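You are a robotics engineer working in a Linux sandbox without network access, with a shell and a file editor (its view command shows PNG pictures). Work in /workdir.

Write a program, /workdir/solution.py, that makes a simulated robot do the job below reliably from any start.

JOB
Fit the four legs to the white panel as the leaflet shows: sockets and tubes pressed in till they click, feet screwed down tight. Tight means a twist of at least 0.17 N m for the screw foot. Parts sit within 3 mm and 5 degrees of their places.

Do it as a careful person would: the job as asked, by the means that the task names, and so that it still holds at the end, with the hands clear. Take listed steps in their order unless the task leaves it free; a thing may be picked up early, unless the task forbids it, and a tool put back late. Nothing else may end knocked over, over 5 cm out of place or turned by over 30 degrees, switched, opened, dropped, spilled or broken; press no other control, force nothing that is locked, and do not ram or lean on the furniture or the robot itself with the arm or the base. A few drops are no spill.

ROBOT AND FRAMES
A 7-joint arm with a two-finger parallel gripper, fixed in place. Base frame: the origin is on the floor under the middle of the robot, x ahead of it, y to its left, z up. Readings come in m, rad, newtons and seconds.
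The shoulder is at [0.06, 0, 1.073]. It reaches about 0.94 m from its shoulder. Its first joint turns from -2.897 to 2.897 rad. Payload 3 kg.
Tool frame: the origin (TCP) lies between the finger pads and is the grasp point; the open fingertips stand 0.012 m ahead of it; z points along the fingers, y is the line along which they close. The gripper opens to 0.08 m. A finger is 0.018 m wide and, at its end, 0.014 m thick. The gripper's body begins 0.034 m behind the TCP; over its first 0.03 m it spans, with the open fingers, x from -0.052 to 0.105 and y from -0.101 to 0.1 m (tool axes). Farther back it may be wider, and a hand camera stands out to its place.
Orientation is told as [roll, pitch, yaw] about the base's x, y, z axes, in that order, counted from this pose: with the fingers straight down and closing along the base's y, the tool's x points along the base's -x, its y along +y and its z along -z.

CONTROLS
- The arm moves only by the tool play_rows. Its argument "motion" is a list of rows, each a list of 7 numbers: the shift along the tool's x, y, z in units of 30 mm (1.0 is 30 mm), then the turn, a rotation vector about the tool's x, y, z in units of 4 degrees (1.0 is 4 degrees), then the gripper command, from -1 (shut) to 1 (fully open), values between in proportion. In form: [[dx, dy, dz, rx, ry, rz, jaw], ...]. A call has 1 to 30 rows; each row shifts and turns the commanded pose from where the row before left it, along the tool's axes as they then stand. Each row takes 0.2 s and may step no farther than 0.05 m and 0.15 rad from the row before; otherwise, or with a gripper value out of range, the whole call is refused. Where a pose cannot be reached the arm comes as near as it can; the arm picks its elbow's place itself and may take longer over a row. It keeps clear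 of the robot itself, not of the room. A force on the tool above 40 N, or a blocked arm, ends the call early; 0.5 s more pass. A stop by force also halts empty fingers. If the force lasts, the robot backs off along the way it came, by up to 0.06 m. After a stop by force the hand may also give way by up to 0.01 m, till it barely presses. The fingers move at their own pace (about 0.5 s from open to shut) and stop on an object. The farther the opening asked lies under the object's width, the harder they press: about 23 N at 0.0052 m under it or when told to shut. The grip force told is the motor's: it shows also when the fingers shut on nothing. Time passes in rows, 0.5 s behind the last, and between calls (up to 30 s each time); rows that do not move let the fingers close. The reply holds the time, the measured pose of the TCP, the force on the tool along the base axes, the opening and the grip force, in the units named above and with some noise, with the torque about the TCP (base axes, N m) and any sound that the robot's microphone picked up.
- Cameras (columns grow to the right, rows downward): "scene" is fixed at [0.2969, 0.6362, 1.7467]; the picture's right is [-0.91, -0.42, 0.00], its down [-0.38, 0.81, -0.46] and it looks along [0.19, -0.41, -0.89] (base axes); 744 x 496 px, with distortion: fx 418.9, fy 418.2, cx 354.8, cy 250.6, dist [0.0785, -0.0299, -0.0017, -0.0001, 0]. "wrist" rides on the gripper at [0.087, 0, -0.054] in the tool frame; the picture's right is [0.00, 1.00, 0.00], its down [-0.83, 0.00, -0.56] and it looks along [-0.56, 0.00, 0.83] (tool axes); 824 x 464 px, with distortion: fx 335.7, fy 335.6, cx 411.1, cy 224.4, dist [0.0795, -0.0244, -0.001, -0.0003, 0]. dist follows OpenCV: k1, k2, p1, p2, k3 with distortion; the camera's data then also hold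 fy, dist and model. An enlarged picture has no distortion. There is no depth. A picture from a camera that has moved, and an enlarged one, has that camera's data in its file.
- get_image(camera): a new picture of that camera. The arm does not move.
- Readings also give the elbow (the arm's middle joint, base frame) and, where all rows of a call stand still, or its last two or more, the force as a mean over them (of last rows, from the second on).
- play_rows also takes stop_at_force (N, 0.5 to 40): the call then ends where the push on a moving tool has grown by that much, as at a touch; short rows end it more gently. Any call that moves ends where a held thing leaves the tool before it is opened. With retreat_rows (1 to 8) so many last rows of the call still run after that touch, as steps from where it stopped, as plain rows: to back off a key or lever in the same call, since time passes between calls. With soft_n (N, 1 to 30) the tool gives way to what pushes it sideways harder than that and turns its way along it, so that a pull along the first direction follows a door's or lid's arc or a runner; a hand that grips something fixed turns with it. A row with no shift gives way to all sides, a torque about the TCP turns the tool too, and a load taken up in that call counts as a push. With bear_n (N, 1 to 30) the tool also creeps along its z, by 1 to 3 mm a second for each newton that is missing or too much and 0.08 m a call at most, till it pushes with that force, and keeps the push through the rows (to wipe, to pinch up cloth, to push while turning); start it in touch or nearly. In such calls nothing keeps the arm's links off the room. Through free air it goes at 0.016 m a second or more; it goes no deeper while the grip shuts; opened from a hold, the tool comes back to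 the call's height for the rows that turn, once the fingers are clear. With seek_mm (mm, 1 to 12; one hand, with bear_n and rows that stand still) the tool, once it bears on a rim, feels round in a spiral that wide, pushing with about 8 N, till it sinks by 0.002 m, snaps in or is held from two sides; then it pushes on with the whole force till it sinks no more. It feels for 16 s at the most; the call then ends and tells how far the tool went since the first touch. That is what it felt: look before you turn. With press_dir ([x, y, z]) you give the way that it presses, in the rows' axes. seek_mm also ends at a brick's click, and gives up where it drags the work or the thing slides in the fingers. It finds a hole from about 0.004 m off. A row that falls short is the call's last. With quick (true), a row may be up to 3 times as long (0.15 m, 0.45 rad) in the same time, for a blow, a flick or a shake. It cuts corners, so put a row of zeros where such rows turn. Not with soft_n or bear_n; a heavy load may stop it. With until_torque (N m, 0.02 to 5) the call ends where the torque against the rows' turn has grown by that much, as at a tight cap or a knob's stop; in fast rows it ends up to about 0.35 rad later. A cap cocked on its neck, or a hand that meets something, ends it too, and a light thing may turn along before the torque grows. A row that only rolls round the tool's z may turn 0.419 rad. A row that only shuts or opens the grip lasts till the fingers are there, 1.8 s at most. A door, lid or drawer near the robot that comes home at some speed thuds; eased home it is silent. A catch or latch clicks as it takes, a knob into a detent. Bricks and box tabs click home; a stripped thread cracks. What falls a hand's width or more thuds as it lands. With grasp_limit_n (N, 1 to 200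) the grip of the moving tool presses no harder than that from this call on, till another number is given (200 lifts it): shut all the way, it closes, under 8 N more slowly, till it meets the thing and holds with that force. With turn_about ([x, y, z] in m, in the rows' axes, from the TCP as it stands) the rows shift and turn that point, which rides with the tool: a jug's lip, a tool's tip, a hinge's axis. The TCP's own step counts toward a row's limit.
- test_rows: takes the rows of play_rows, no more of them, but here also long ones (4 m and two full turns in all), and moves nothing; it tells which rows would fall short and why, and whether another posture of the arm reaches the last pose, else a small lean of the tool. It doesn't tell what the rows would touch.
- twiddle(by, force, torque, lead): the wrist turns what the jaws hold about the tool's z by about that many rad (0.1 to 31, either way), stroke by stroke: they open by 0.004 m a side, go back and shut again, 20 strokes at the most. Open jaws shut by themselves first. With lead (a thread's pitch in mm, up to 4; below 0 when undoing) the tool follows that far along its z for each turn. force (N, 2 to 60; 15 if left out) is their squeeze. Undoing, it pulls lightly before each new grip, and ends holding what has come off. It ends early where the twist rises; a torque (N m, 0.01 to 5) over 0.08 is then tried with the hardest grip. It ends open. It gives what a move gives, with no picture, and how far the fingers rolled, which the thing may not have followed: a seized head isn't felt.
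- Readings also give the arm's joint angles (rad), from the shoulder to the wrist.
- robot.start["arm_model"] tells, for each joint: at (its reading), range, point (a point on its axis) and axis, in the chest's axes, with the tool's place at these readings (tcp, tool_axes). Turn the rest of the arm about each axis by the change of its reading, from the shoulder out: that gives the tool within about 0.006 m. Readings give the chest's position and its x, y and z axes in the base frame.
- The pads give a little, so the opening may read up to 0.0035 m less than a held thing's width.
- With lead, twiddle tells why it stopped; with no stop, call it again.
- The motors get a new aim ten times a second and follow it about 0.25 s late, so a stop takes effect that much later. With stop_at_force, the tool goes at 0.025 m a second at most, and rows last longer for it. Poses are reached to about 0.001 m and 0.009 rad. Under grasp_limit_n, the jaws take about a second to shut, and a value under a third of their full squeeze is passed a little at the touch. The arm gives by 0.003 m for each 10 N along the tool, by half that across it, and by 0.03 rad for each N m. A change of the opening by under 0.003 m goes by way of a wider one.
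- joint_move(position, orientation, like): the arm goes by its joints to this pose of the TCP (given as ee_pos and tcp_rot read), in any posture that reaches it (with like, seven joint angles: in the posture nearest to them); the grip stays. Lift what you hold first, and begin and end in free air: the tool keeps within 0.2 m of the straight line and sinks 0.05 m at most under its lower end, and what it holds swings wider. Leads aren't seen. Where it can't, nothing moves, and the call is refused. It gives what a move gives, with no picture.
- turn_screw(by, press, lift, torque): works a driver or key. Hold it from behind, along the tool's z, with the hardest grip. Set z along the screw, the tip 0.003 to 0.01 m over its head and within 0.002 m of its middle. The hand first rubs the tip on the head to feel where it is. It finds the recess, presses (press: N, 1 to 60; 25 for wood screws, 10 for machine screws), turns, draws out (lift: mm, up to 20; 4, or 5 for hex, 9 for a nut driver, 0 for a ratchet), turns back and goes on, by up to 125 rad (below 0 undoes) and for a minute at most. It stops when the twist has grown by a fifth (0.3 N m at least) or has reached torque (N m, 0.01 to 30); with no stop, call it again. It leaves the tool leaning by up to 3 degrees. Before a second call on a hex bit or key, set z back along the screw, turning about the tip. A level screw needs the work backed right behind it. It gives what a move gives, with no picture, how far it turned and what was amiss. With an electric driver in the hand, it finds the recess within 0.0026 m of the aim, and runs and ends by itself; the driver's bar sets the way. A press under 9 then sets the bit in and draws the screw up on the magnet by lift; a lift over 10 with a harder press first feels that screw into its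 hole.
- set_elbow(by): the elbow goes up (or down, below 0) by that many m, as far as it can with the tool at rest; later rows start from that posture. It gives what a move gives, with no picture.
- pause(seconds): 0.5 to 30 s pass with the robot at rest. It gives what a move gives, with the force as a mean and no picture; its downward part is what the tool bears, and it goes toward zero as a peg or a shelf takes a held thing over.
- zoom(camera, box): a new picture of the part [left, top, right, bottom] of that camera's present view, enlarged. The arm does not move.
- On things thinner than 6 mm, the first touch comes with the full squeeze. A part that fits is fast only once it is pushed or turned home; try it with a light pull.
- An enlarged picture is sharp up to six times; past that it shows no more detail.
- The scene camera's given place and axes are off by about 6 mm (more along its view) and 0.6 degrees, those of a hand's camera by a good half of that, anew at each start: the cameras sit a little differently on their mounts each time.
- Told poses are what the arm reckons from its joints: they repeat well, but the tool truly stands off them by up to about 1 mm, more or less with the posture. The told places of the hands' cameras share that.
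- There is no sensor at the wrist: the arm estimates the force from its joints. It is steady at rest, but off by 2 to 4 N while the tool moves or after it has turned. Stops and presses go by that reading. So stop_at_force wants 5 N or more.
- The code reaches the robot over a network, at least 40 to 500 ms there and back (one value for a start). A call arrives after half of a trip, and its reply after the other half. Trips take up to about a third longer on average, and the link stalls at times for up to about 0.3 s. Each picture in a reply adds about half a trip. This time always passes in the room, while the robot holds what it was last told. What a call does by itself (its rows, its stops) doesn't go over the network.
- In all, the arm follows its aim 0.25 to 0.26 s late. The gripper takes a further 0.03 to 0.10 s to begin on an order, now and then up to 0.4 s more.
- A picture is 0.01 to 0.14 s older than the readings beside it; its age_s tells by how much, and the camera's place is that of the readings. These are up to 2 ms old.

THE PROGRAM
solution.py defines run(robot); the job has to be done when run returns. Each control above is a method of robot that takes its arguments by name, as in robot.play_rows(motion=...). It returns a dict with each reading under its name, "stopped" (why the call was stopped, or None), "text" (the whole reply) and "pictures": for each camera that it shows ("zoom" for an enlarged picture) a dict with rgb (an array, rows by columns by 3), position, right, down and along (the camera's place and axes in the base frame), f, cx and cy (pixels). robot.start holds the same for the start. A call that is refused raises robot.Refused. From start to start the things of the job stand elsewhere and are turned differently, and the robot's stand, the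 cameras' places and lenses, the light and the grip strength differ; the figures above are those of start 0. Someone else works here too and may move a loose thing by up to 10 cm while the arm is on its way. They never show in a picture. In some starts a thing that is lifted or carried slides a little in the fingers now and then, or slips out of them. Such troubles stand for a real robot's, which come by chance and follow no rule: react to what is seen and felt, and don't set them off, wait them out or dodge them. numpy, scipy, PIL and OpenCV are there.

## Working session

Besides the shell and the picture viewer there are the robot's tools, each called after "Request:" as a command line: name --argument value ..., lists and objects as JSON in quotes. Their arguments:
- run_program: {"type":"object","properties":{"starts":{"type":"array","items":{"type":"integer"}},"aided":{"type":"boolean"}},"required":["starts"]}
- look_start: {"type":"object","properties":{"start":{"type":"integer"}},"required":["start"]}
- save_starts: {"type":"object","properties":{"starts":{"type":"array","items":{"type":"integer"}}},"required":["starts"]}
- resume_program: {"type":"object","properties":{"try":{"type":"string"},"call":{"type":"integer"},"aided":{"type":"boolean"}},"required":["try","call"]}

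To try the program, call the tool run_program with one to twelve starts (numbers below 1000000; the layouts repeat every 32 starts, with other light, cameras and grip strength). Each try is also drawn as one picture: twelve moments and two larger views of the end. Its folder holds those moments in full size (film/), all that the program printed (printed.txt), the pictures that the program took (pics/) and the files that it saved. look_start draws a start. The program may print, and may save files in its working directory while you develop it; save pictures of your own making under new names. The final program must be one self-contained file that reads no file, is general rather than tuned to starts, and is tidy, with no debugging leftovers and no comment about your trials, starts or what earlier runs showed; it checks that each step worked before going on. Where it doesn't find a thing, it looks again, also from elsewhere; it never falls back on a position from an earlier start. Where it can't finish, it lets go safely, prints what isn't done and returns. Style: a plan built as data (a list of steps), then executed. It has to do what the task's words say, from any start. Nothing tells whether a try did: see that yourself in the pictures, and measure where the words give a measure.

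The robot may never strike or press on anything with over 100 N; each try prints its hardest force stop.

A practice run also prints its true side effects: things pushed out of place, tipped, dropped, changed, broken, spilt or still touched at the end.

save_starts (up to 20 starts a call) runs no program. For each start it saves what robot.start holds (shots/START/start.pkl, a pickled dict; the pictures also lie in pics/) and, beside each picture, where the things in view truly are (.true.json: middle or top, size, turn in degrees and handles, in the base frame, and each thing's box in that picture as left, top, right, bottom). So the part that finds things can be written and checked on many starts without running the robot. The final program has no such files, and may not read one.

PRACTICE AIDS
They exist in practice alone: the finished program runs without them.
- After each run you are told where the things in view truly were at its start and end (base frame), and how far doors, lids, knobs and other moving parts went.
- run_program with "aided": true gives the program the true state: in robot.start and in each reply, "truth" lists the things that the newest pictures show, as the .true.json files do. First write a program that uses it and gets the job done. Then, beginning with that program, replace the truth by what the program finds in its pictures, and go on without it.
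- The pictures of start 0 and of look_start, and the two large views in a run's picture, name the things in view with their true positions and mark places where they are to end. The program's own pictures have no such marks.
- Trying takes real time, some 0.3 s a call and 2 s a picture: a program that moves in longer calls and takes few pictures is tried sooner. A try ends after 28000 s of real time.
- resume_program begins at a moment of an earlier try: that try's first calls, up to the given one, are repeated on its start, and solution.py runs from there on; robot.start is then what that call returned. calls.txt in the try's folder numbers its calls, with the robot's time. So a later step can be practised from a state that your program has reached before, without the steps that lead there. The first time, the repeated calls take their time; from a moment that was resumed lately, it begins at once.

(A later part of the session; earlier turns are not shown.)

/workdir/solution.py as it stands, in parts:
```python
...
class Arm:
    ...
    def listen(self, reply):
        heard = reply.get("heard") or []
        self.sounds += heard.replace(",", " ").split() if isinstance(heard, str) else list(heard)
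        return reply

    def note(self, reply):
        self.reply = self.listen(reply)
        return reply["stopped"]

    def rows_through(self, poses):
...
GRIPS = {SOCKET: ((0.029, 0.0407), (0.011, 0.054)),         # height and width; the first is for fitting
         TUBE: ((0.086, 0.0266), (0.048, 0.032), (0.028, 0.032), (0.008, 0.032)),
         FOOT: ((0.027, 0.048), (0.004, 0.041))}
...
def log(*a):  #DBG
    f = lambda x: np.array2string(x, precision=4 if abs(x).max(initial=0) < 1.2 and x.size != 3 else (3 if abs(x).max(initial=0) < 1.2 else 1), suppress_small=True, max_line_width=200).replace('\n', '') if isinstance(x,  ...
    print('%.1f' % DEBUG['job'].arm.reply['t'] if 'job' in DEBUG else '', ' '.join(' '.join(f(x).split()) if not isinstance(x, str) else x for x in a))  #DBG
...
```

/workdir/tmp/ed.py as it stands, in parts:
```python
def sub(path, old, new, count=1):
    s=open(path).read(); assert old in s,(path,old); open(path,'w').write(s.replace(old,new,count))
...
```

```bash
cd /workdir && awk '$2>805 && $2<820' runs/080_start41/calls.txt; cat src/b_see.py
```

```text
417 805.6 s play_rows
418 806.8 s joint_move
419 807.8 s play_rows
420 807.9 s get_image
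421 810.8 s play_rows
422 810.9 s get_image
423 812.8 s play_rows
424 813.7 s play_rows
425 813.8 s get_image
426 815.0 s play_rows
427 816.4 s play_rows
428 818.4 s play_rows
429 819.3 s joint_move


# ------------------------------------------------------------------ the parts

def circle(radius, count=32, middle=(0, 0)):
    angles = (np.arange(count) + 0.5) * 2 * np.pi / count
    return np.asarray(middle) + radius * np.stack([np.cos(angles), np.sin(angles)], axis=1)


def prism(outline, low, high):
    return np.concatenate([at_height(outline, low), at_height(outline, high)])


def disc(radius, z):
    return at_height(np.concatenate([circle(radius, 12), circle(radius / 2, 4)]), z)


@dataclass(eq=False)
class Kind:
    """A shape, standing upright on its origin."""
    name: str
    solids: list            # corners of the convex pieces
    within: np.ndarray      # points that are seen on it from anywhere above
    around: np.ndarray      # points that are mostly seen beside it
    shade: tuple            # least and most brightness, against the bench beside it

    @property
    def corners(self):
        return np.concatenate(self.solids)


PLATE = circle(0.007) + 0.020 * np.sign(circle(1))
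SOCKET = Kind("socket", [prism(PLATE, 0.010, 0.014), prism(circle(0.0205), 0.014, 0.036)]
              + [prism(circle(0.00375, 8, peg), 0, 0.010) for peg in PEGS],
              np.concatenate([disc(0.024, 0.014), disc(0.017, 0.036)]), at_height(circle(0.041, 20), 0.014), (0, 0.95))
TUBE = Kind("tube", [prism(circle(0.016), 0, 0.068), prism(circle(0.0205), 0.068, 0.072),
                     prism(circle(0.0135), 0.072, 0.088)],
            np.concatenate([disc(0.017, 0.072), disc(0.010, 0.088)]), at_height(circle(0.027, 20), 0.072), (0, 0.95))
FOOT = Kind("foot", [prism(circle(0.0205), 0, 0.019), prism(circle(0.024), 0.019, 0.032)],
            disc(0.0205, 0.032), at_height(circle(0.031, 20), 0.028), (0.9, 2.0))
SHEET = np.array([[-0.0965, -0.21, 0], [-0.0965, 0.21, 0], [0.04, 0.21, 0.265], [0.04, -0.21, 0.265]])
LEAFLET = Kind("leaflet", [SHEET], np.linspace([-0.088, -0.2, 0.016], [-0.088, 0.2, 0.016], 21),
               np.concatenate([np.linspace([-0.106, -0.2, 0], [-0.106, 0.2, 0], 11),
                               [[x, y, 0] for x in (-0.093, -0.085) for y in (-0.225, 0.225)]]), (0, np.inf))
PARTS = (SOCKET, TUBE, FOOT)
SPINS = {SOCKET: np.radians([0, 30, 60]), TUBE: (0,), FOOT: (0,)}   # about its axis, as first guesses
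SIDE_TILTS = {SOCKET: (0.88, 1.86), TUBE: (1.50,), FOOT: (1.48,)}   # of its axis, where a part lies on its side


@dataclass(eq=False)
class Thing:
    kind: Kind
    p: np.ndarray
    axes: np.ndarray = field(default_factory=lambda: np.eye(3))

    def place(self, local):
        return local @ self.axes.T + self.p

    @property
    def middle(self):
        return self.place(self.kind.corners[:, 2].max() / 2 * UP)

    @property
    def tilt(self):
        return np.arccos(np.clip(self.axes[2, 2], -1, 1))


def resting(kind, place, axes):
    """A part so turned, with its middle over the place and its lowest point at the place's height."""
    part = Thing(kind, np.zeros(3), axes)
    return Thing(kind, place - at_height(part.middle, part.place(kind.corners)[:, 2].min()), axes)


# ------------------------------------------------------------------ finding things

FINGER_HULLS = [np.array([[x, y, z] for x in (-half, half) for y, z in side]) for half, side in (
    (0.0105, [(-0.001, 0.0135), (0.015, 0.0135), (0.017, -0.011), (-0.001, -0.011)]),
    (0.012, [(0.005, -0.008), (0.017, -0.006), (0.028, -0.03), (0.028, -0.05), (0.006, -0.05)]))]


def warmth(rgb):
    return np.log((rgb[..., 0] + 4) / (rgb[..., 2] + 4))


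def bench_colour(views, panel):
    """The bench's colour, taken all round the panel."""
    ring = circle(1, 200)
    ring = at_height(panel_points(panel, ring / abs(ring).max(axis=1)[:, None] * (PANEL_HALF + 0.04)), TABLE_Z)
    colours = np.concatenate([sample(view.rgb, pixels[view.shows(pixels)])
                              for view in views for pixels in [view.project(ring)]])
    return np.median(colours[warmth(colours) > np.percentile(warmth(colours), 80) - 0.12], axis=0)


def sample(image, pixels):
    where = [pixels[..., 1], pixels[..., 0]]
    if image.ndim == 2:
        return map_coordinates(image, where, order=1, mode="nearest")
    return np.stack([sample(image[..., k], pixels) for k in range(3)], axis=-1)


def hide(view, image, corners):
    """Set the image to zero where the view shows a convex piece with these corners."""
    points = np.linspace(corners, np.roll(corners, 1, axis=0), 64 // len(corners)).reshape(-1, 3)
    points = points[view.depth(points) > 0.02]
    if len(points):
        cv2.fillConvexPoly(image, cv2.convexHull(view.project(points).astype(np.int32)), 0)
    return image


def prepare(view, bench, hidden=()):
    """Mark what is not wood (plain), how bright it is, and what the fingers and hidden things leave free."""
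    smooth = cv2.GaussianBlur(view.rgb, (0, 0), 1.0)
    view.linear = cv2.GaussianBlur(view.rgb ** 2.2, (0, 0), 1.0)
    view.plain = np.clip((warmth(bench) - warmth(smooth) - 0.05) / 0.13, 0, 1)
    view.light = (smooth[..., 2] + 4) / (bench[2] + 4)
    view.free = np.ones(view.plain.shape, np.float32)
    for corners, side in itertools.product(FINGER_HULLS, (1, -1)):
        hide(view, view.free, (corners + [0, view.width / 2, 0]) * [1, side, 1] @ view.hand.axes.T + view.hand.p)
    for thing in hidden:
        for corners in thing.kind.solids:
            hide(view, view.free, thing.place(corners))
    return view


def visible(view, pixels):
    return view.shows(pixels, 1) & (sample(view.free, pixels) > 0.99)


def likeness(kind, places, views):
    """For each place: how much it looks as if an upright part of that kind stood there, 0 to 1."""
    total, count = np.zeros(len(places)), np.zeros(len(places))
    for view in views:
        inner, outer = (view.project(places[:, None] + points) for points in (kind.within, kind.around))
        shown = visible(view, inner).all(axis=1)
        inner, outer = inner[shown], outer[shown]
        wood = (1 - sample(view.plain, outer)) * visible(view, outer)
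        shade = sample(view.light, inner).mean(axis=1) * wood.sum(axis=1) / (
            (sample(view.light, outer) * wood).sum(axis=1) + 1e-6)
        suits = np.where((shade > kind.shade[0]) & (shade < kind.shade[1]), 1, 0.3)
        total[shown] += sample(view.plain, inner).mean(axis=1) ** 3 * np.sqrt(wood.mean(axis=1)) * suits
        count[shown] += 1
    return total / (count + 0.2)


def outline(thing, view, spacing):
    """Points of the thing (in its own frame) on its outline in the view, with outward normals in the picture."""
    hulls = []
    for corners in thing.kind.solids:
        pixels = view.project(thing.place(corners)).astype(np.float32)
        order = cv2.convexHull(pixels, returnPoints=False)[:, 0]
        hulls.append((corners[order], pixels[order]))
    points, normals = [], []
    for corners, pixels in hulls:
        sides = np.roll(pixels, -1, axis=0) - pixels
        lengths = np.linalg.norm(sides, axis=1) + 1e-9
        along = np.interp(np.arange(0, lengths.sum() - 0.01, spacing), np.r_[0, lengths.cumsum()],
                          np.arange(len(sides) + 1))
        k, share = along.astype(int), (along % 1)[:, None]
        keep = [all(other is pixels or cv2.pointPolygonTest(other, (float(u), float(v)), True) < -1.5
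                    for _, other in hulls) for u, v in pixels[k] + share * sides[k]]
        points.append((corners[k] + share * (np.roll(corners, -1, axis=0)[k] - corners[k]))[keep])
        normals.append((sides[k][:, ::-1] * [1, -1] / lengths[k, None])[keep])
    return np.concatenate(points), np.concatenate(normals)


def edges(thing, view, reach):
    """Seek the outline's edges up to reach (m) off: the points, normals, found pixels and how many were sought."""
    scale = view.focal[0] / max(view.depth(thing.middle), 0.04)
    points, normals = outline(thing, view, max(3.0, 0.001 * scale))
    pixels = view.project(thing.place(points))
    shown = visible(view, pixels + 4 * normals) & visible(view, pixels - 4 * normals)
    points, normals, pixels = points[shown], normals[shown], pixels[shown]
    span = int(max(2, reach * scale)) + 3
    steps = np.arange(-span, span + 1)
    line = pixels[:, None] + steps[:, None] * normals[:, None]
    plain, colour, free = sample(view.plain, line), sample(view.linear, line), visible(view, line)
    red = np.log(colour[..., 0] ** (1 / 2.2) + 6)
    brighter = np.clip((red[:, 6:] - red[:, :-6]) / 0.13 - 1, 0, 1)
    sure = np.maximum(plain[:, :-6] * (1 - plain[:, 6:]), (1 + plain[:, :-6]) / 2 * brighter)
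    slope = np.linalg.norm(colour[:, 3:-1] - colour[:, 1:-3], axis=2)
    before, peak, after = slope[:, :-2], slope[:, 1:-1], slope[:, 2:]
    merit = peak * sure ** 2 * ((sure > 0.4) & (peak >= before) & (peak > after) & free[:, 6:] & free[:, :-6])
    best = np.arange(len(points)), (merit / (1 + (steps[3:-3] / span) ** 2)).argmax(axis=1)
    found = merit[best] > 0
    offset = (steps[3:-3] + 0.5 * (after - before) / np.maximum(2 * peak - before - after, 1e-6))[best]
    return points[found], normals[found], (pixels + offset[:, None] * normals)[found], len(points)


ANY_WAY = np.diag([0.02, 0.02, 0.005, 0.2, 0.2, 1.0])
ON_BENCH = ANY_WAY[[0, 1, 5]]


def fit(thing, views, freedom=ON_BENCH, reaches=(0.006, 0.003, 0.0015), pivot=None):
    """Move the thing till its outline lies on the edges in the views.

    Each row of freedom is a likely motion: a shift and a rotation vector about the pivot.
    Returns the moved thing and the share of its outline that the views bear out.
    """
    pivot = thing.middle if pivot is None else pivot

    def moved(x):
        motion = x @ freedom
        spin = turn(motion[3:])
        return Thing(thing.kind, pivot + spin @ (thing.p - pivot) + motion[:3], spin @ thing.axes)

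    def misses(x, found):
        trial = moved(x)
        return np.concatenate([((view.project(trial.place(points)) - pixels) * normals).sum(axis=1)
                               for view, (points, normals, pixels, _) in zip(views, found)] + [x])

    x = np.zeros(len(freedom))
    for reach in reaches:
        found = [edges(moved(x), view, reach) for view in views]
        x = least_squares(misses, x, args=(found,), loss="cauchy", f_scale=reach / 0.0015, max_nfev=20).x
    close = (abs(misses(x, found)[:-len(x)]) < 2).sum()
    return moved(x), close / max(sum(sought for *_, sought in found), 30)


def by_support(result):
    return result[1]


def fit_standing(kind, place, views):
    return max((fit(Thing(kind, place, turn(spin * UP)), views) for spin in SPINS[kind]), key=by_support)


def grid(middle, half, pitch):
    axes = [np.arange(-h, h + pitch / 2, pitch) for h in np.broadcast_to(half, 2)]
    return np.stack(np.meshgrid(*axes), axis=-1).reshape(-1, 2) + np.asarray(middle)[:2]


def peaks(places, scores, least, spacing):
    """The best of the places, that far apart, with their scores; the best first."""
    while len(scores) and scores.max() > least:
        near = apart(places, places[scores.argmax()]) < spacing
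        yield places[near & (scores > 0.85 * scores.max())].mean(axis=0), scores.max()
        places, scores = places[~near], scores[~near]


def find_standing(views, places):
    """The upright parts at the given places on the bench, the surest first."""
    found = []
    for kind in PARTS:
        left = places
        for view in views:
            pixels = view.project(left + kind.within.mean(axis=0))
            left = left[~visible(view, pixels) | (sample(view.plain, pixels) > 0.3)]
        for place, score in itertools.islice(peaks(left, likeness(kind, left, views), 0.35, 0.04), 8):
            part, support = fit_standing(kind, place, [view for view in views if view.shows(view.project(place))])
            if support > 0.45:
                found.append((part, score * support))
    parts = []
    for part, score in sorted(found, key=by_support, reverse=True):
        part.score = score  #DBG
        if all(apart(part.p, other.p) > 0.038 for other in parts):
            parts.append(part)
    return parts


def mean_over(views, images, points):
    """For each point, the mean of the images over the views that show it; it sinks where few do."""
    total, count = np.zeros((2,) + points.shape[:-1])
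    for view, image in zip(views, images):
        pixels = view.project(points)
        shown = visible(view, pixels)
        total += sample(image, pixels) * shown
        count += shown
    return total / (count + 0.3)


def bare_places(views, places):
    """The places that have bare bench all round them."""
    wood = mean_over(views, [1 - view.plain for view in views], places[:, None] + disc(0.08, 0))
    return places[wood.min(axis=1) > 0.5]


def find_strays(views, places, panel):
    """The places, on the bench or the panel, where something lies that is neither, and how well it stands out."""
    top = panel_points(panel, SQUARE * (PANEL_HALF + 0.002))
    odd = []
    for view in views:
        inside = hide(view, np.ones_like(view.free), prism(top, TABLE_Z, PANEL_Z)) == 0
        white = np.median(view.light[inside]) if inside.any() else 1
        odd.append(view.plain * np.where(inside, np.clip((0.85 - view.light / white) / 0.15, 0, 1), 1))
    scores = mean_over(views, odd, places + 0.018 * UP)
    places = places[scores > 0.6]
    scores = (mean_over(views, odd, places[:, None] + disc(0.011, 0.018)).mean(axis=1)
              * mean_over(views, [1 - image for image in odd], places[:, None] + disc(0.09, 0)).mean(axis=1) ** 0.5)
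    return places, scores


def identify(kinds, place, views):
    """Which part lies at the place and how: the part, and the share of its outline that the views bear out."""
    def best_of(ways, place, freedom):
        guesses = [resting(kind, place, turn(toward * UP) @ turn([0, tilt, 0]) @ turn(spin * UP))
                   for kind, tilt, toward, spin in ways]
        for count in (8, 3, 1):
            fits = sorted((fit(guess, views, freedom, (0.012, 0.006, 0.003, 0.0015)) for guess in guesses), key=by_support)
            guesses = [part for part, _ in fits[-count:]]
        return fits[-1]

    level = [(kind, tilt, 0, spin) for kind in kinds for tilt in (0, np.pi) for spin in SPINS[kind]]
    level += [(kind, tilt, k * np.pi / 5, 0) for kind in kinds for tilt in SIDE_TILTS[kind] for k in range(10)]
    part, support = best_of(level, place, ON_BENCH)
    propped = fit(part, views, ANY_WAY)
    if 0.25 < propped[1] < 0.8 and len(views) > 1:
        leaning = [(kind, tilt, k * np.pi / 4, spin) for kind in kinds for tilt in (0.6, 1.25, 1.9, 2.55)
                   for k in range(8) for spin in SPINS[kind]]
        propped = max(propped, best_of(leaning, at_height(place, TABLE_Z + 0.008), ANY_WAY), key=by_support)
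    log('  identify', [(t.kind.name, round(np.degrees(t.tilt)), round(float(s), 2)) for t, s in [(part, support), propped]])  #DBG
    return propped if propped[1] > support + 0.08 else (part, support)


def find_leaflet(views, panel):
    """The leaflet that stands beyond the panel, or None."""
    places = at_height(panel_points(panel, grid([0.35, 0], [0.12, 0.26], 0.012)), TABLE_Z)
    best, most = None, 0.3
    for yaw in panel[2] + np.radians(np.arange(-24, 25, 3)):
        axes = turn(yaw * UP)
        total, count = np.zeros((2, len(places), len(LEAFLET.within) + len(LEAFLET.around)))
        for view in views:
            pixels = view.project(places[:, None] + np.concatenate([LEAFLET.within, LEAFLET.around]) @ axes.T)
            shown = visible(view, pixels)
            total += sample(view.plain, pixels) * shown
            count += shown
        inner, outer = np.split((total + 0.05) / (count + 0.1), [len(LEAFLET.within)], axis=1)
        scores = inner.mean(axis=1) ** 2 * (1 - outer.mean(axis=1))
        if scores.max() > most:
            best, most = Thing(LEAFLET, places[scores.argmax()], axes), scores.max()
    return best and fit(best, views, reaches=(0.012, 0.006, 0.003))[0]
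```

```bash
cd /workdir && cat src/a_base.py src/f_debug.py src/x_drop.py build.sh; grep -n "did not close" -B14 -A12 runs/080_start39/printed.txt | cut -c1-190
```

```text
"""Fit four legs (socket, tube, screw foot) to the cabinet's bottom panel."""
import itertools
from dataclasses import dataclass, field, replace

import cv2
import numpy as np
from scipy.ndimage import map_coordinates
from scipy.optimize import least_squares
from scipy.spatial import KDTree
from scipy.spatial.transform import Rotation

# ------------------------------------------------------------------ geometry

UP = np.array([0.0, 0.0, 1.0])
FINGERS_DOWN = np.diag([-1.0, 1.0, -1.0])
SHOULDER = np.array([0.06, 0.0, 1.073])
TABLE_Z = 0.74
PANEL_Z = TABLE_Z + 0.018
PANEL_HALF = np.array([0.13, 0.18])
SQUARE = np.array([[1, 1], [1, -1], [-1, -1], [-1, 1]])
LEG_PLACES = SQUARE * [0.080, 0.128]
PEGS = SQUARE * 0.016


class Failure(Exception):
    """A step did not work."""


def turn(rotvec):
    return Rotation.from_rotvec(rotvec).as_matrix()


def heading(angle):
    return np.array([np.cos(angle), np.sin(angle), 0.0])


def wrap(angle, period=2 * np.pi):
    return (angle + period / 2) % period - period / 2


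def at_height(xy, z):
    xy = np.asarray(xy, float)[..., :2]
    return np.concatenate([xy, np.full(xy.shape[:-1] + (1,), z)], axis=-1)


def apart(a, b):
    """Level distance."""
    return np.linalg.norm(np.asarray(a)[..., :2] - np.asarray(b)[..., :2], axis=-1)


def bearing(p):
    return np.arctan2(p[1] - SHOULDER[1], p[0] - SHOULDER[0])


@dataclass
class Pose:
    """A tool pose: the yaw is not wrapped, the lean is a level vector (rad) the fingers point toward."""
    p: np.ndarray
    yaw: float
    lean: np.ndarray = field(default_factory=lambda: np.zeros(3))

    @property
    def axes(self):
        return turn(np.cross(self.lean, UP)) @ turn(self.yaw * UP) @ FINGERS_DOWN

    def shifted(self, by):
        return replace(self, p=self.p + by)

    def at(self, z):
        return replace(self, p=at_height(self.p, z))

    def toward(self, other, share):
        return Pose(self.p + share * (other.p - self.p), self.yaw + share * (other.yaw - self.yaw),
                    self.lean + share * (other.lean - self.lean))


def pose_from(p, axes, yaw_near):
    level = at_height(axes[:, 2], 0)
    lean = level / max(np.linalg.norm(level), 1e-9) * np.arctan2(np.linalg.norm(level), -axes[2, 2])
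    spin = turn(np.cross(lean, UP)).T @ axes @ FINGERS_DOWN
    return Pose(np.array(p, float), yaw_near + wrap(np.arctan2(spin[1, 0], spin[0, 0]) - yaw_near), lean)


def wrist_of(pose):
    """The middle of the arm's wrist, and the axis about which it bends."""
    along = pose.axes[:, 2]
    flange = pose.p - 0.207 * along
    axis = np.cross(along, flange - SHOULDER)
    axis /= np.linalg.norm(axis)
    return flange - 0.088 * np.cross(axis, along), axis


def stretch(pose):
    """How far the wrist must be from the shoulder; the straight arm gives 0.719 m."""
    return np.linalg.norm(wrist_of(pose)[0] - SHOULDER)


# ------------------------------------------------------------------ pictures

class View:
    """A picture with its camera; mount corrects the told place and axes (shift, rotation vector)."""

    def __init__(self, picture, mount=np.zeros(6)):
        self.picture = picture
        self.rgb = np.asarray(picture["rgb"], np.float32)
        self.size = np.array(self.rgb.shape[1::-1])
        self.focal = np.array([picture["f"], picture.get("fy") or picture["f"]])
        self.centre = np.array([picture["cx"], picture["cy"]])
        self.dist = np.zeros(5) if picture.get("dist") is None else np.array(picture["dist"], float)
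        self.set_mount(mount)

    def set_mount(self, mount):
        told = np.stack([self.picture[k] for k in ("right", "down", "along")], axis=1)
        self.eye = self.picture["position"] + told @ mount[:3]
        self.axes = told @ turn(mount[3:])

    def depth(self, points):
        return (points - self.eye) @ self.axes[:, 2]

    def project(self, points):
        local = (points - self.eye) @ self.axes
        z = np.maximum(local[..., 2], 1e-3)
        x, y = local[..., 0] / z, local[..., 1] / z
        k1, k2, p1, p2, k3 = self.dist
        r2 = np.minimum(x * x + y * y, 2.5)
        gain = 1 + r2 * (k1 + r2 * (k2 + r2 * k3))
        return self.centre + self.focal * np.stack([x * gain + 2 * p1 * x * y + p2 * (r2 + 2 * x * x),
                                                    y * gain + p1 * (r2 + 2 * y * y) + 2 * p2 * x * y], axis=-1)

    def on_plane(self, pixels, z):
        flat = (np.asarray(pixels, float).reshape(-1, 1, 2) - self.centre) / self.focal
        flat = cv2.undistortPointsIter(flat, np.eye(3), self.dist, None, None, (3, 30, 1e-9))
        rays = at_height(flat[:, 0], 1) @ self.axes.T
        return self.eye + rays * ((z - self.eye[2]) / np.minimum(rays[:, 2], -1e-3))[:, None]

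    def shows(self, pixels, margin=0):
        return np.all((pixels >= margin) & (pixels <= self.size - 1 - margin), axis=-1)


def dark_spots(view):
    """Pixel centres of the dark round spots on a bright ground that are as large as a peg hole."""
    grey = view.rgb.mean(axis=2)
    span = int(0.018 * view.focal[0] / (view.eye[2] - PANEL_Z)) | 1
    ground = cv2.morphologyEx(cv2.GaussianBlur(grey, (0, 0), 1), cv2.MORPH_CLOSE, np.ones((span, span), np.uint8))
    dark = 1 - grey / np.maximum(ground, 1)
    _, _, stats, middles = cv2.connectedComponentsWithStats(((dark > 0.42) & (ground > 45)).astype(np.uint8))
    spots = []
    for (x, y, w, h, area), middle in zip(stats[1:], middles[1:]):
        if area < 5 or not view.shows(np.array([[x, y], [x + w, y + h]]), 3).all():
            continue
        a, b, c = view.on_plane(middle + np.array([[0, 0], [1, 0], [0, 1]]), PANEL_Z)
        if 0.4 < area * abs(np.cross(b - a, c - a)[2]) / (np.pi * 0.004 ** 2) < 1.8 and area > 0.45 * w * h:
            weight = np.clip(dark[y - 2:y + h + 2, x - 2:x + w + 2] - 0.15, 0, 0.45)
            rows, columns = np.mgrid[y - 2:y + h + 2, x - 2:x + w + 2]
            spots.append(np.array([(weight * columns).sum(), (weight * rows).sum()]) / weight.sum())
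    return np.array(spots).reshape(-1, 2)


def panel_points(panel, local):
    """Points given in the plane of the panel (x, y, yaw), in the base frame."""
    return at_height(local, 0) @ turn(panel[2] * UP).T + at_height(panel, PANEL_Z)


ALL_HOLES = (LEG_PLACES[:, None] + PEGS).reshape(-1, 2)


def find_panel(views):
    """The panel (x, y, yaw) from the pattern of its holes, or None."""
    model = ALL_HOLES @ [1, 1j]
    pairs = np.array([(a, b) for a, b in itertools.permutations(model, 2) if abs(a - b) > 0.28 and a.imag > 0])
    best, most = None, 9
    for view in views:
        spots = dark_spots(view)
        if len(spots) <= most:
            continue
        seen = view.on_plane(spots, PANEL_Z)[:, :2] @ [1, 1j]
        for a, b in itertools.permutations(seen, 2):
            factors = (b - a) / (pairs[:, 1] - pairs[:, 0])
            for k in np.flatnonzero(abs(abs(factors) - 1) < 0.04):
                middle = a - factors[k] * pairs[k, 0]
                hits = (abs((middle + factors[k] * model)[:, None] - seen).min(axis=1) < 0.004).sum()
                if hits > most:
                    best, most = np.array([middle.real, middle.imag, np.angle(factors[k])]), hits
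    if best is not None:
        best[2] = bearing(best) + wrap(best[2] - bearing(best), np.pi)
    return best


def calibrate(views, panel):
    """Fit the hand camera's mount and the panel's pose to the holes in several views."""
    spots = [dark_spots(view) for view in views]
    x = np.r_[np.zeros(6), panel]

    def misses(x, matches):
        holes = panel_points(x[6:], ALL_HOLES)
        for view in views:
            view.set_mount(x[:6])
        return np.concatenate([(view.project(holes[k]) - pixels).ravel() for view, k, pixels in matches])

    for reach in (0.013, 0.003):
        matches = []
        for view, pixels in zip(views, spots):
            if len(pixels):
                view.set_mount(x[:6])
                gaps = apart(panel_points(x[6:], ALL_HOLES)[:, None], view.on_plane(pixels, PANEL_Z))
                k = np.flatnonzero(gaps.min(axis=1) < reach)
                matches.append((view, k, pixels[gaps.argmin(axis=1)[k]]))
        if sum(len(k) >= 4 for _, k, _ in matches) < 4:
            raise Failure("too few of the panel's holes were seen")
        x = least_squares(misses, x, args=(matches,), loss="soft_l1", f_scale=0.3, x_scale=0.001).x
    return x[:6], x[6:], np.median(abs(misses(x, matches)))
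DEBUG = {'model': {'at': [1.02835, -0.05044, 0.01047, 2.15531, 0.00087, 1.03533, 1.03882], 'range': [[-2.86234, 2.86234], [-1.72788, 1.72788], [-2.86234, 2.86234], [0.10472, 3.03687], [-2.86234, 2.86234], [-0.57596, 3.12414], [-3.64774, 2.07694]], 'point': [[0.06, 0.0, 0.0], [0.06, 0.0, 0.0], [0.0518, -0.0137, 0.3156], [0.0935, 0.0573, 0.3198], [0.2825, 0.3784, 0.1953], [0.2825, 0.3784, 0.1953], [0.3273, 0.4544, 0.0885]], 'axis': [[0.0, 0.0, 1.0], [-0.8565, 0.5162, 0.0], [-0.0261, -0.0433, 0.9987], [-0.8619, 0.5072, -0.0005], [0.4368, 0.7418, -0.5089], [-0.8616, 0.5076, 0.0003], [0.0005, 0.0014, -1.0]], 'slides': [False, False, False, False, False, False, False], 'tcp': [0.3273, 0.4545, -0.0115], 'tool_axes': [[-1.0, 0.0003, -0.0005], [0.0003, 1.0, 0.0014], [0.0005, 0.0014, -1.0]]}}  #DBG
def log(*a):  #DBG
    f = lambda x: np.array2string(x, precision=4 if abs(x).max(initial=0) < 1.2 and x.size != 3 else (3 if abs(x).max(initial=0) < 1.2 else 1), suppress_small=True, max_line_width=200).replace('\n', '') if isinstance(x, np.ndarray) else ('%.4g' % x if isinstance(x, float) else str(x))  #DBG
    print('%.1f' % DEBUG['job'].arm.reply['t'] if 'job' in DEBUG else '', ' '.join(' '.join(f(x).split()) if not isinstance(x, str) else x for x in a))  #DBG
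def log_truth(job):  #DBG
    r = job.robot.get_image(camera='scene'); r['pictures']['scene']['rgb']  #DBG
    log('TRUTH', [(t['name'][-4:], *t['centre'], t['tilt']) for t in r.get('truth', [])])  #DBG
def log_end(job):  #DBG
    import pickle; pickle.dump(DEBUG.get('looks'), open('looks.pkl', 'wb'))  #DBG
    log('SOUNDS', ' '.join(job.arm.sounds)); print(' ' * 3000)  #DBG


def run(robot):
    job = Job(robot); DEBUG['job'] = job
    rng = np.random.default_rng(int(abs(robot.start['ee_pos'][0]) * 1e4))
    insert, done = job.insert, set()

    def nasty(kind, leg, *a):
        if (kind, leg) not in done and rng.random() < (0.5 if kind is FOOT else 0.3):
            job.fetch(kind)
            goal = job.viewing_pose(leg)
            mid = job.arm.aim.toward(goal, rng.uniform(0.1, 1)).at(goal.p[2] + rng.uniform(0.02, 0.05))
            mid.lean = -rng.uniform(0.3, 0.5) * heading(mid.yaw) if kind is TUBE else -rng.uniform(0.5, 0.9) * heading(mid.yaw)
            for f in (1, -0.7, 0.5, -0.4):
                m = replace(mid, lean=mid.lean * f)
                if job.choose([Option(0, [m], 0.08)]) and job.room().gap(m, 0.08, job.held) > 0.005:
                    job.travel(m); done.add((kind, leg))
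                    job.held = None; job.arm.grip(0.08, rows=8); job.arm.grip(0, rows=3)
                    raise Failure('DROPPED ' + kind.name)
        done.add((kind, leg))
        insert(kind, leg, *a)
    job.insert = nasty
    bad = set()
    for step in PLAN[:13]:
        if step[-1] not in bad and not carry_out(job, *step):
            print('GAVE UP', step[0]); bad.add(step[-1]); carry_out(job, "let go", Job.give_up)
    log_end(job)
cd /workdir; cat src/[a-m]_*.py $@ > solution.py; python -m py_compile solution.py
135-819.1   seen [0.647 0.294 0. ] 0.9434
136-822.2   seen [ 0.194 -0.273 0. ] 0.8831
137-825.8   width 0.0472
138-put on foot 1: DROPPED foot
139-844.4 TRUTH [('cket', 0.466, 0.278, 0.766, 0), ('tube', 0.626, 0.022, 0.807, 0), ('foot', 0.419, -0.214, 0.756, 0), ('cket', 0.626, 0.022, 0.766, 0), ('tube', 0.466, 0.022, 0.807, 0), ('
140-844.4 == put on foot 1
141-871.6 stock [0.893 0.221 0.74 ] 145 [0.94, 0.94, 1.0] [('f', 0.495, -0.113, 0.84), ('f', 0.419, -0.214, 0.82), ('f', 0.589, -0.086, 0.79)]
142-871.6   strays [[0.595, 0.086, 0.758]]
143-893.0   identify [('foot', 85, 0.61), ('foot', 89, 0.75)]
144-893.0   inspect [0.595 0.086 0.758] 3 foot [0.595 0.089 0.782] 89.46 0.7535
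145-893.0 pick foot [0.588 0.103 0.782] tilt 1.561 yaw -1.058 lean [ 0.019 -0.034 0. ] cost 4.147 stretch 0.4562
146-904.0   seen [ 2.2 -5. 0. ] 0.5325
147-907.1   seen [ 0.9 -1.7 0. ] 0.4298
148-910.7   width 0.0468
149:put on foot 1: the fingers did not close on the foot
150-910.7 TRUTH [('cket', 0.466, 0.278, 0.766, 0), ('tube', 0.626, 0.022, 0.807, 0), ('foot', 0.419, -0.214, 0.756, 0), ('cket', 0.626, 0.022, 0.766, 0), ('tube', 0.466, 0.022, 0.807, 0), ('
151-910.7 == put on foot 1
152-936.7 stock [0.893 0.221 0.74 ] 150 [0.99, 0.9, 0.93] [('f', 0.495, -0.113, 0.89), ('f', 0.589, -0.086, 0.84), ('f', 0.419, -0.214, 0.77)]
153-936.7   strays [[0.597, 0.085, 0.758]]
154-958.7   identify [('foot', 85, 0.59), ('foot', 89, 0.77)]
155-958.7   inspect [0.597 0.085 0.758] 3 foot [0.596 0.089 0.783] 89.41 0.7721
156-958.7 pick foot [0.588 0.103 0.782] tilt 1.561 yaw -1.061 lean [ 0.019 -0.034 0. ] cost 4.12 stretch 0.4566
157-972.7   seen [-0.2 2.8 0. ] 0.4941
158-975.8   seen [-1.5 -0.3 0. ] 0.4661
159-979.5   width 0.0389
160-980.9 set down [ 0.585 -0.235 0.759] yaw 2.722 lean 0.52 slant 1.605 cost 1.459
161-1010.0   touched True [-0.4 0.1 -2.1]
```

```bash
cd /workdir && cat tmp/ed.py && python - <<'E'
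exec(open('tmp/ed.py').read())
sub(B, "return propped if propped[1] > support + 0.08 else (part, support)", "return propped if support < min(0.8, propped[1] - 0.08) else (part, support)")
sub(J, "TUBE: ((0.086, 0.0266)", "TUBE: ((0.0868, 0.0266)")
sub(C, """        self.reply = self.listen(reply)
""", """        self.reply = self.listen(reply)
        if reply["stopped"] and ('40' in reply["stopped"] or 'block' in reply["stopped"] or np.linalg.norm(reply["wrist_force"]) > 20): log('STOP', reply["stopped"][:150], np.array(reply["wrist_force"]))  #DBG
""")
E
bash build.sh; grep -n "STOP" solution.py | cut -c1-100
```

```text
def sub(path, old, new, count=1):
    s=open(path).read(); assert old in s,(path,old); open(path,'w').write(s.replace(old,new,count))
def cut(path, start, end=None, new=''):
    s=open(path).read(); i=s.index(start); j=len(s) if end is None else s.index(end,i); open(path,'w').write(s[:i]+new+s[j:])
A,B,C,D,J=['/workdir/src/'+n+'.py' for n in ('a_base','b_see','c_arm','d_room','e_job')]
591:        if reply["stopped"] and ('40' in reply["stopped"] or 'block' in reply["stopped"] or np.l
```

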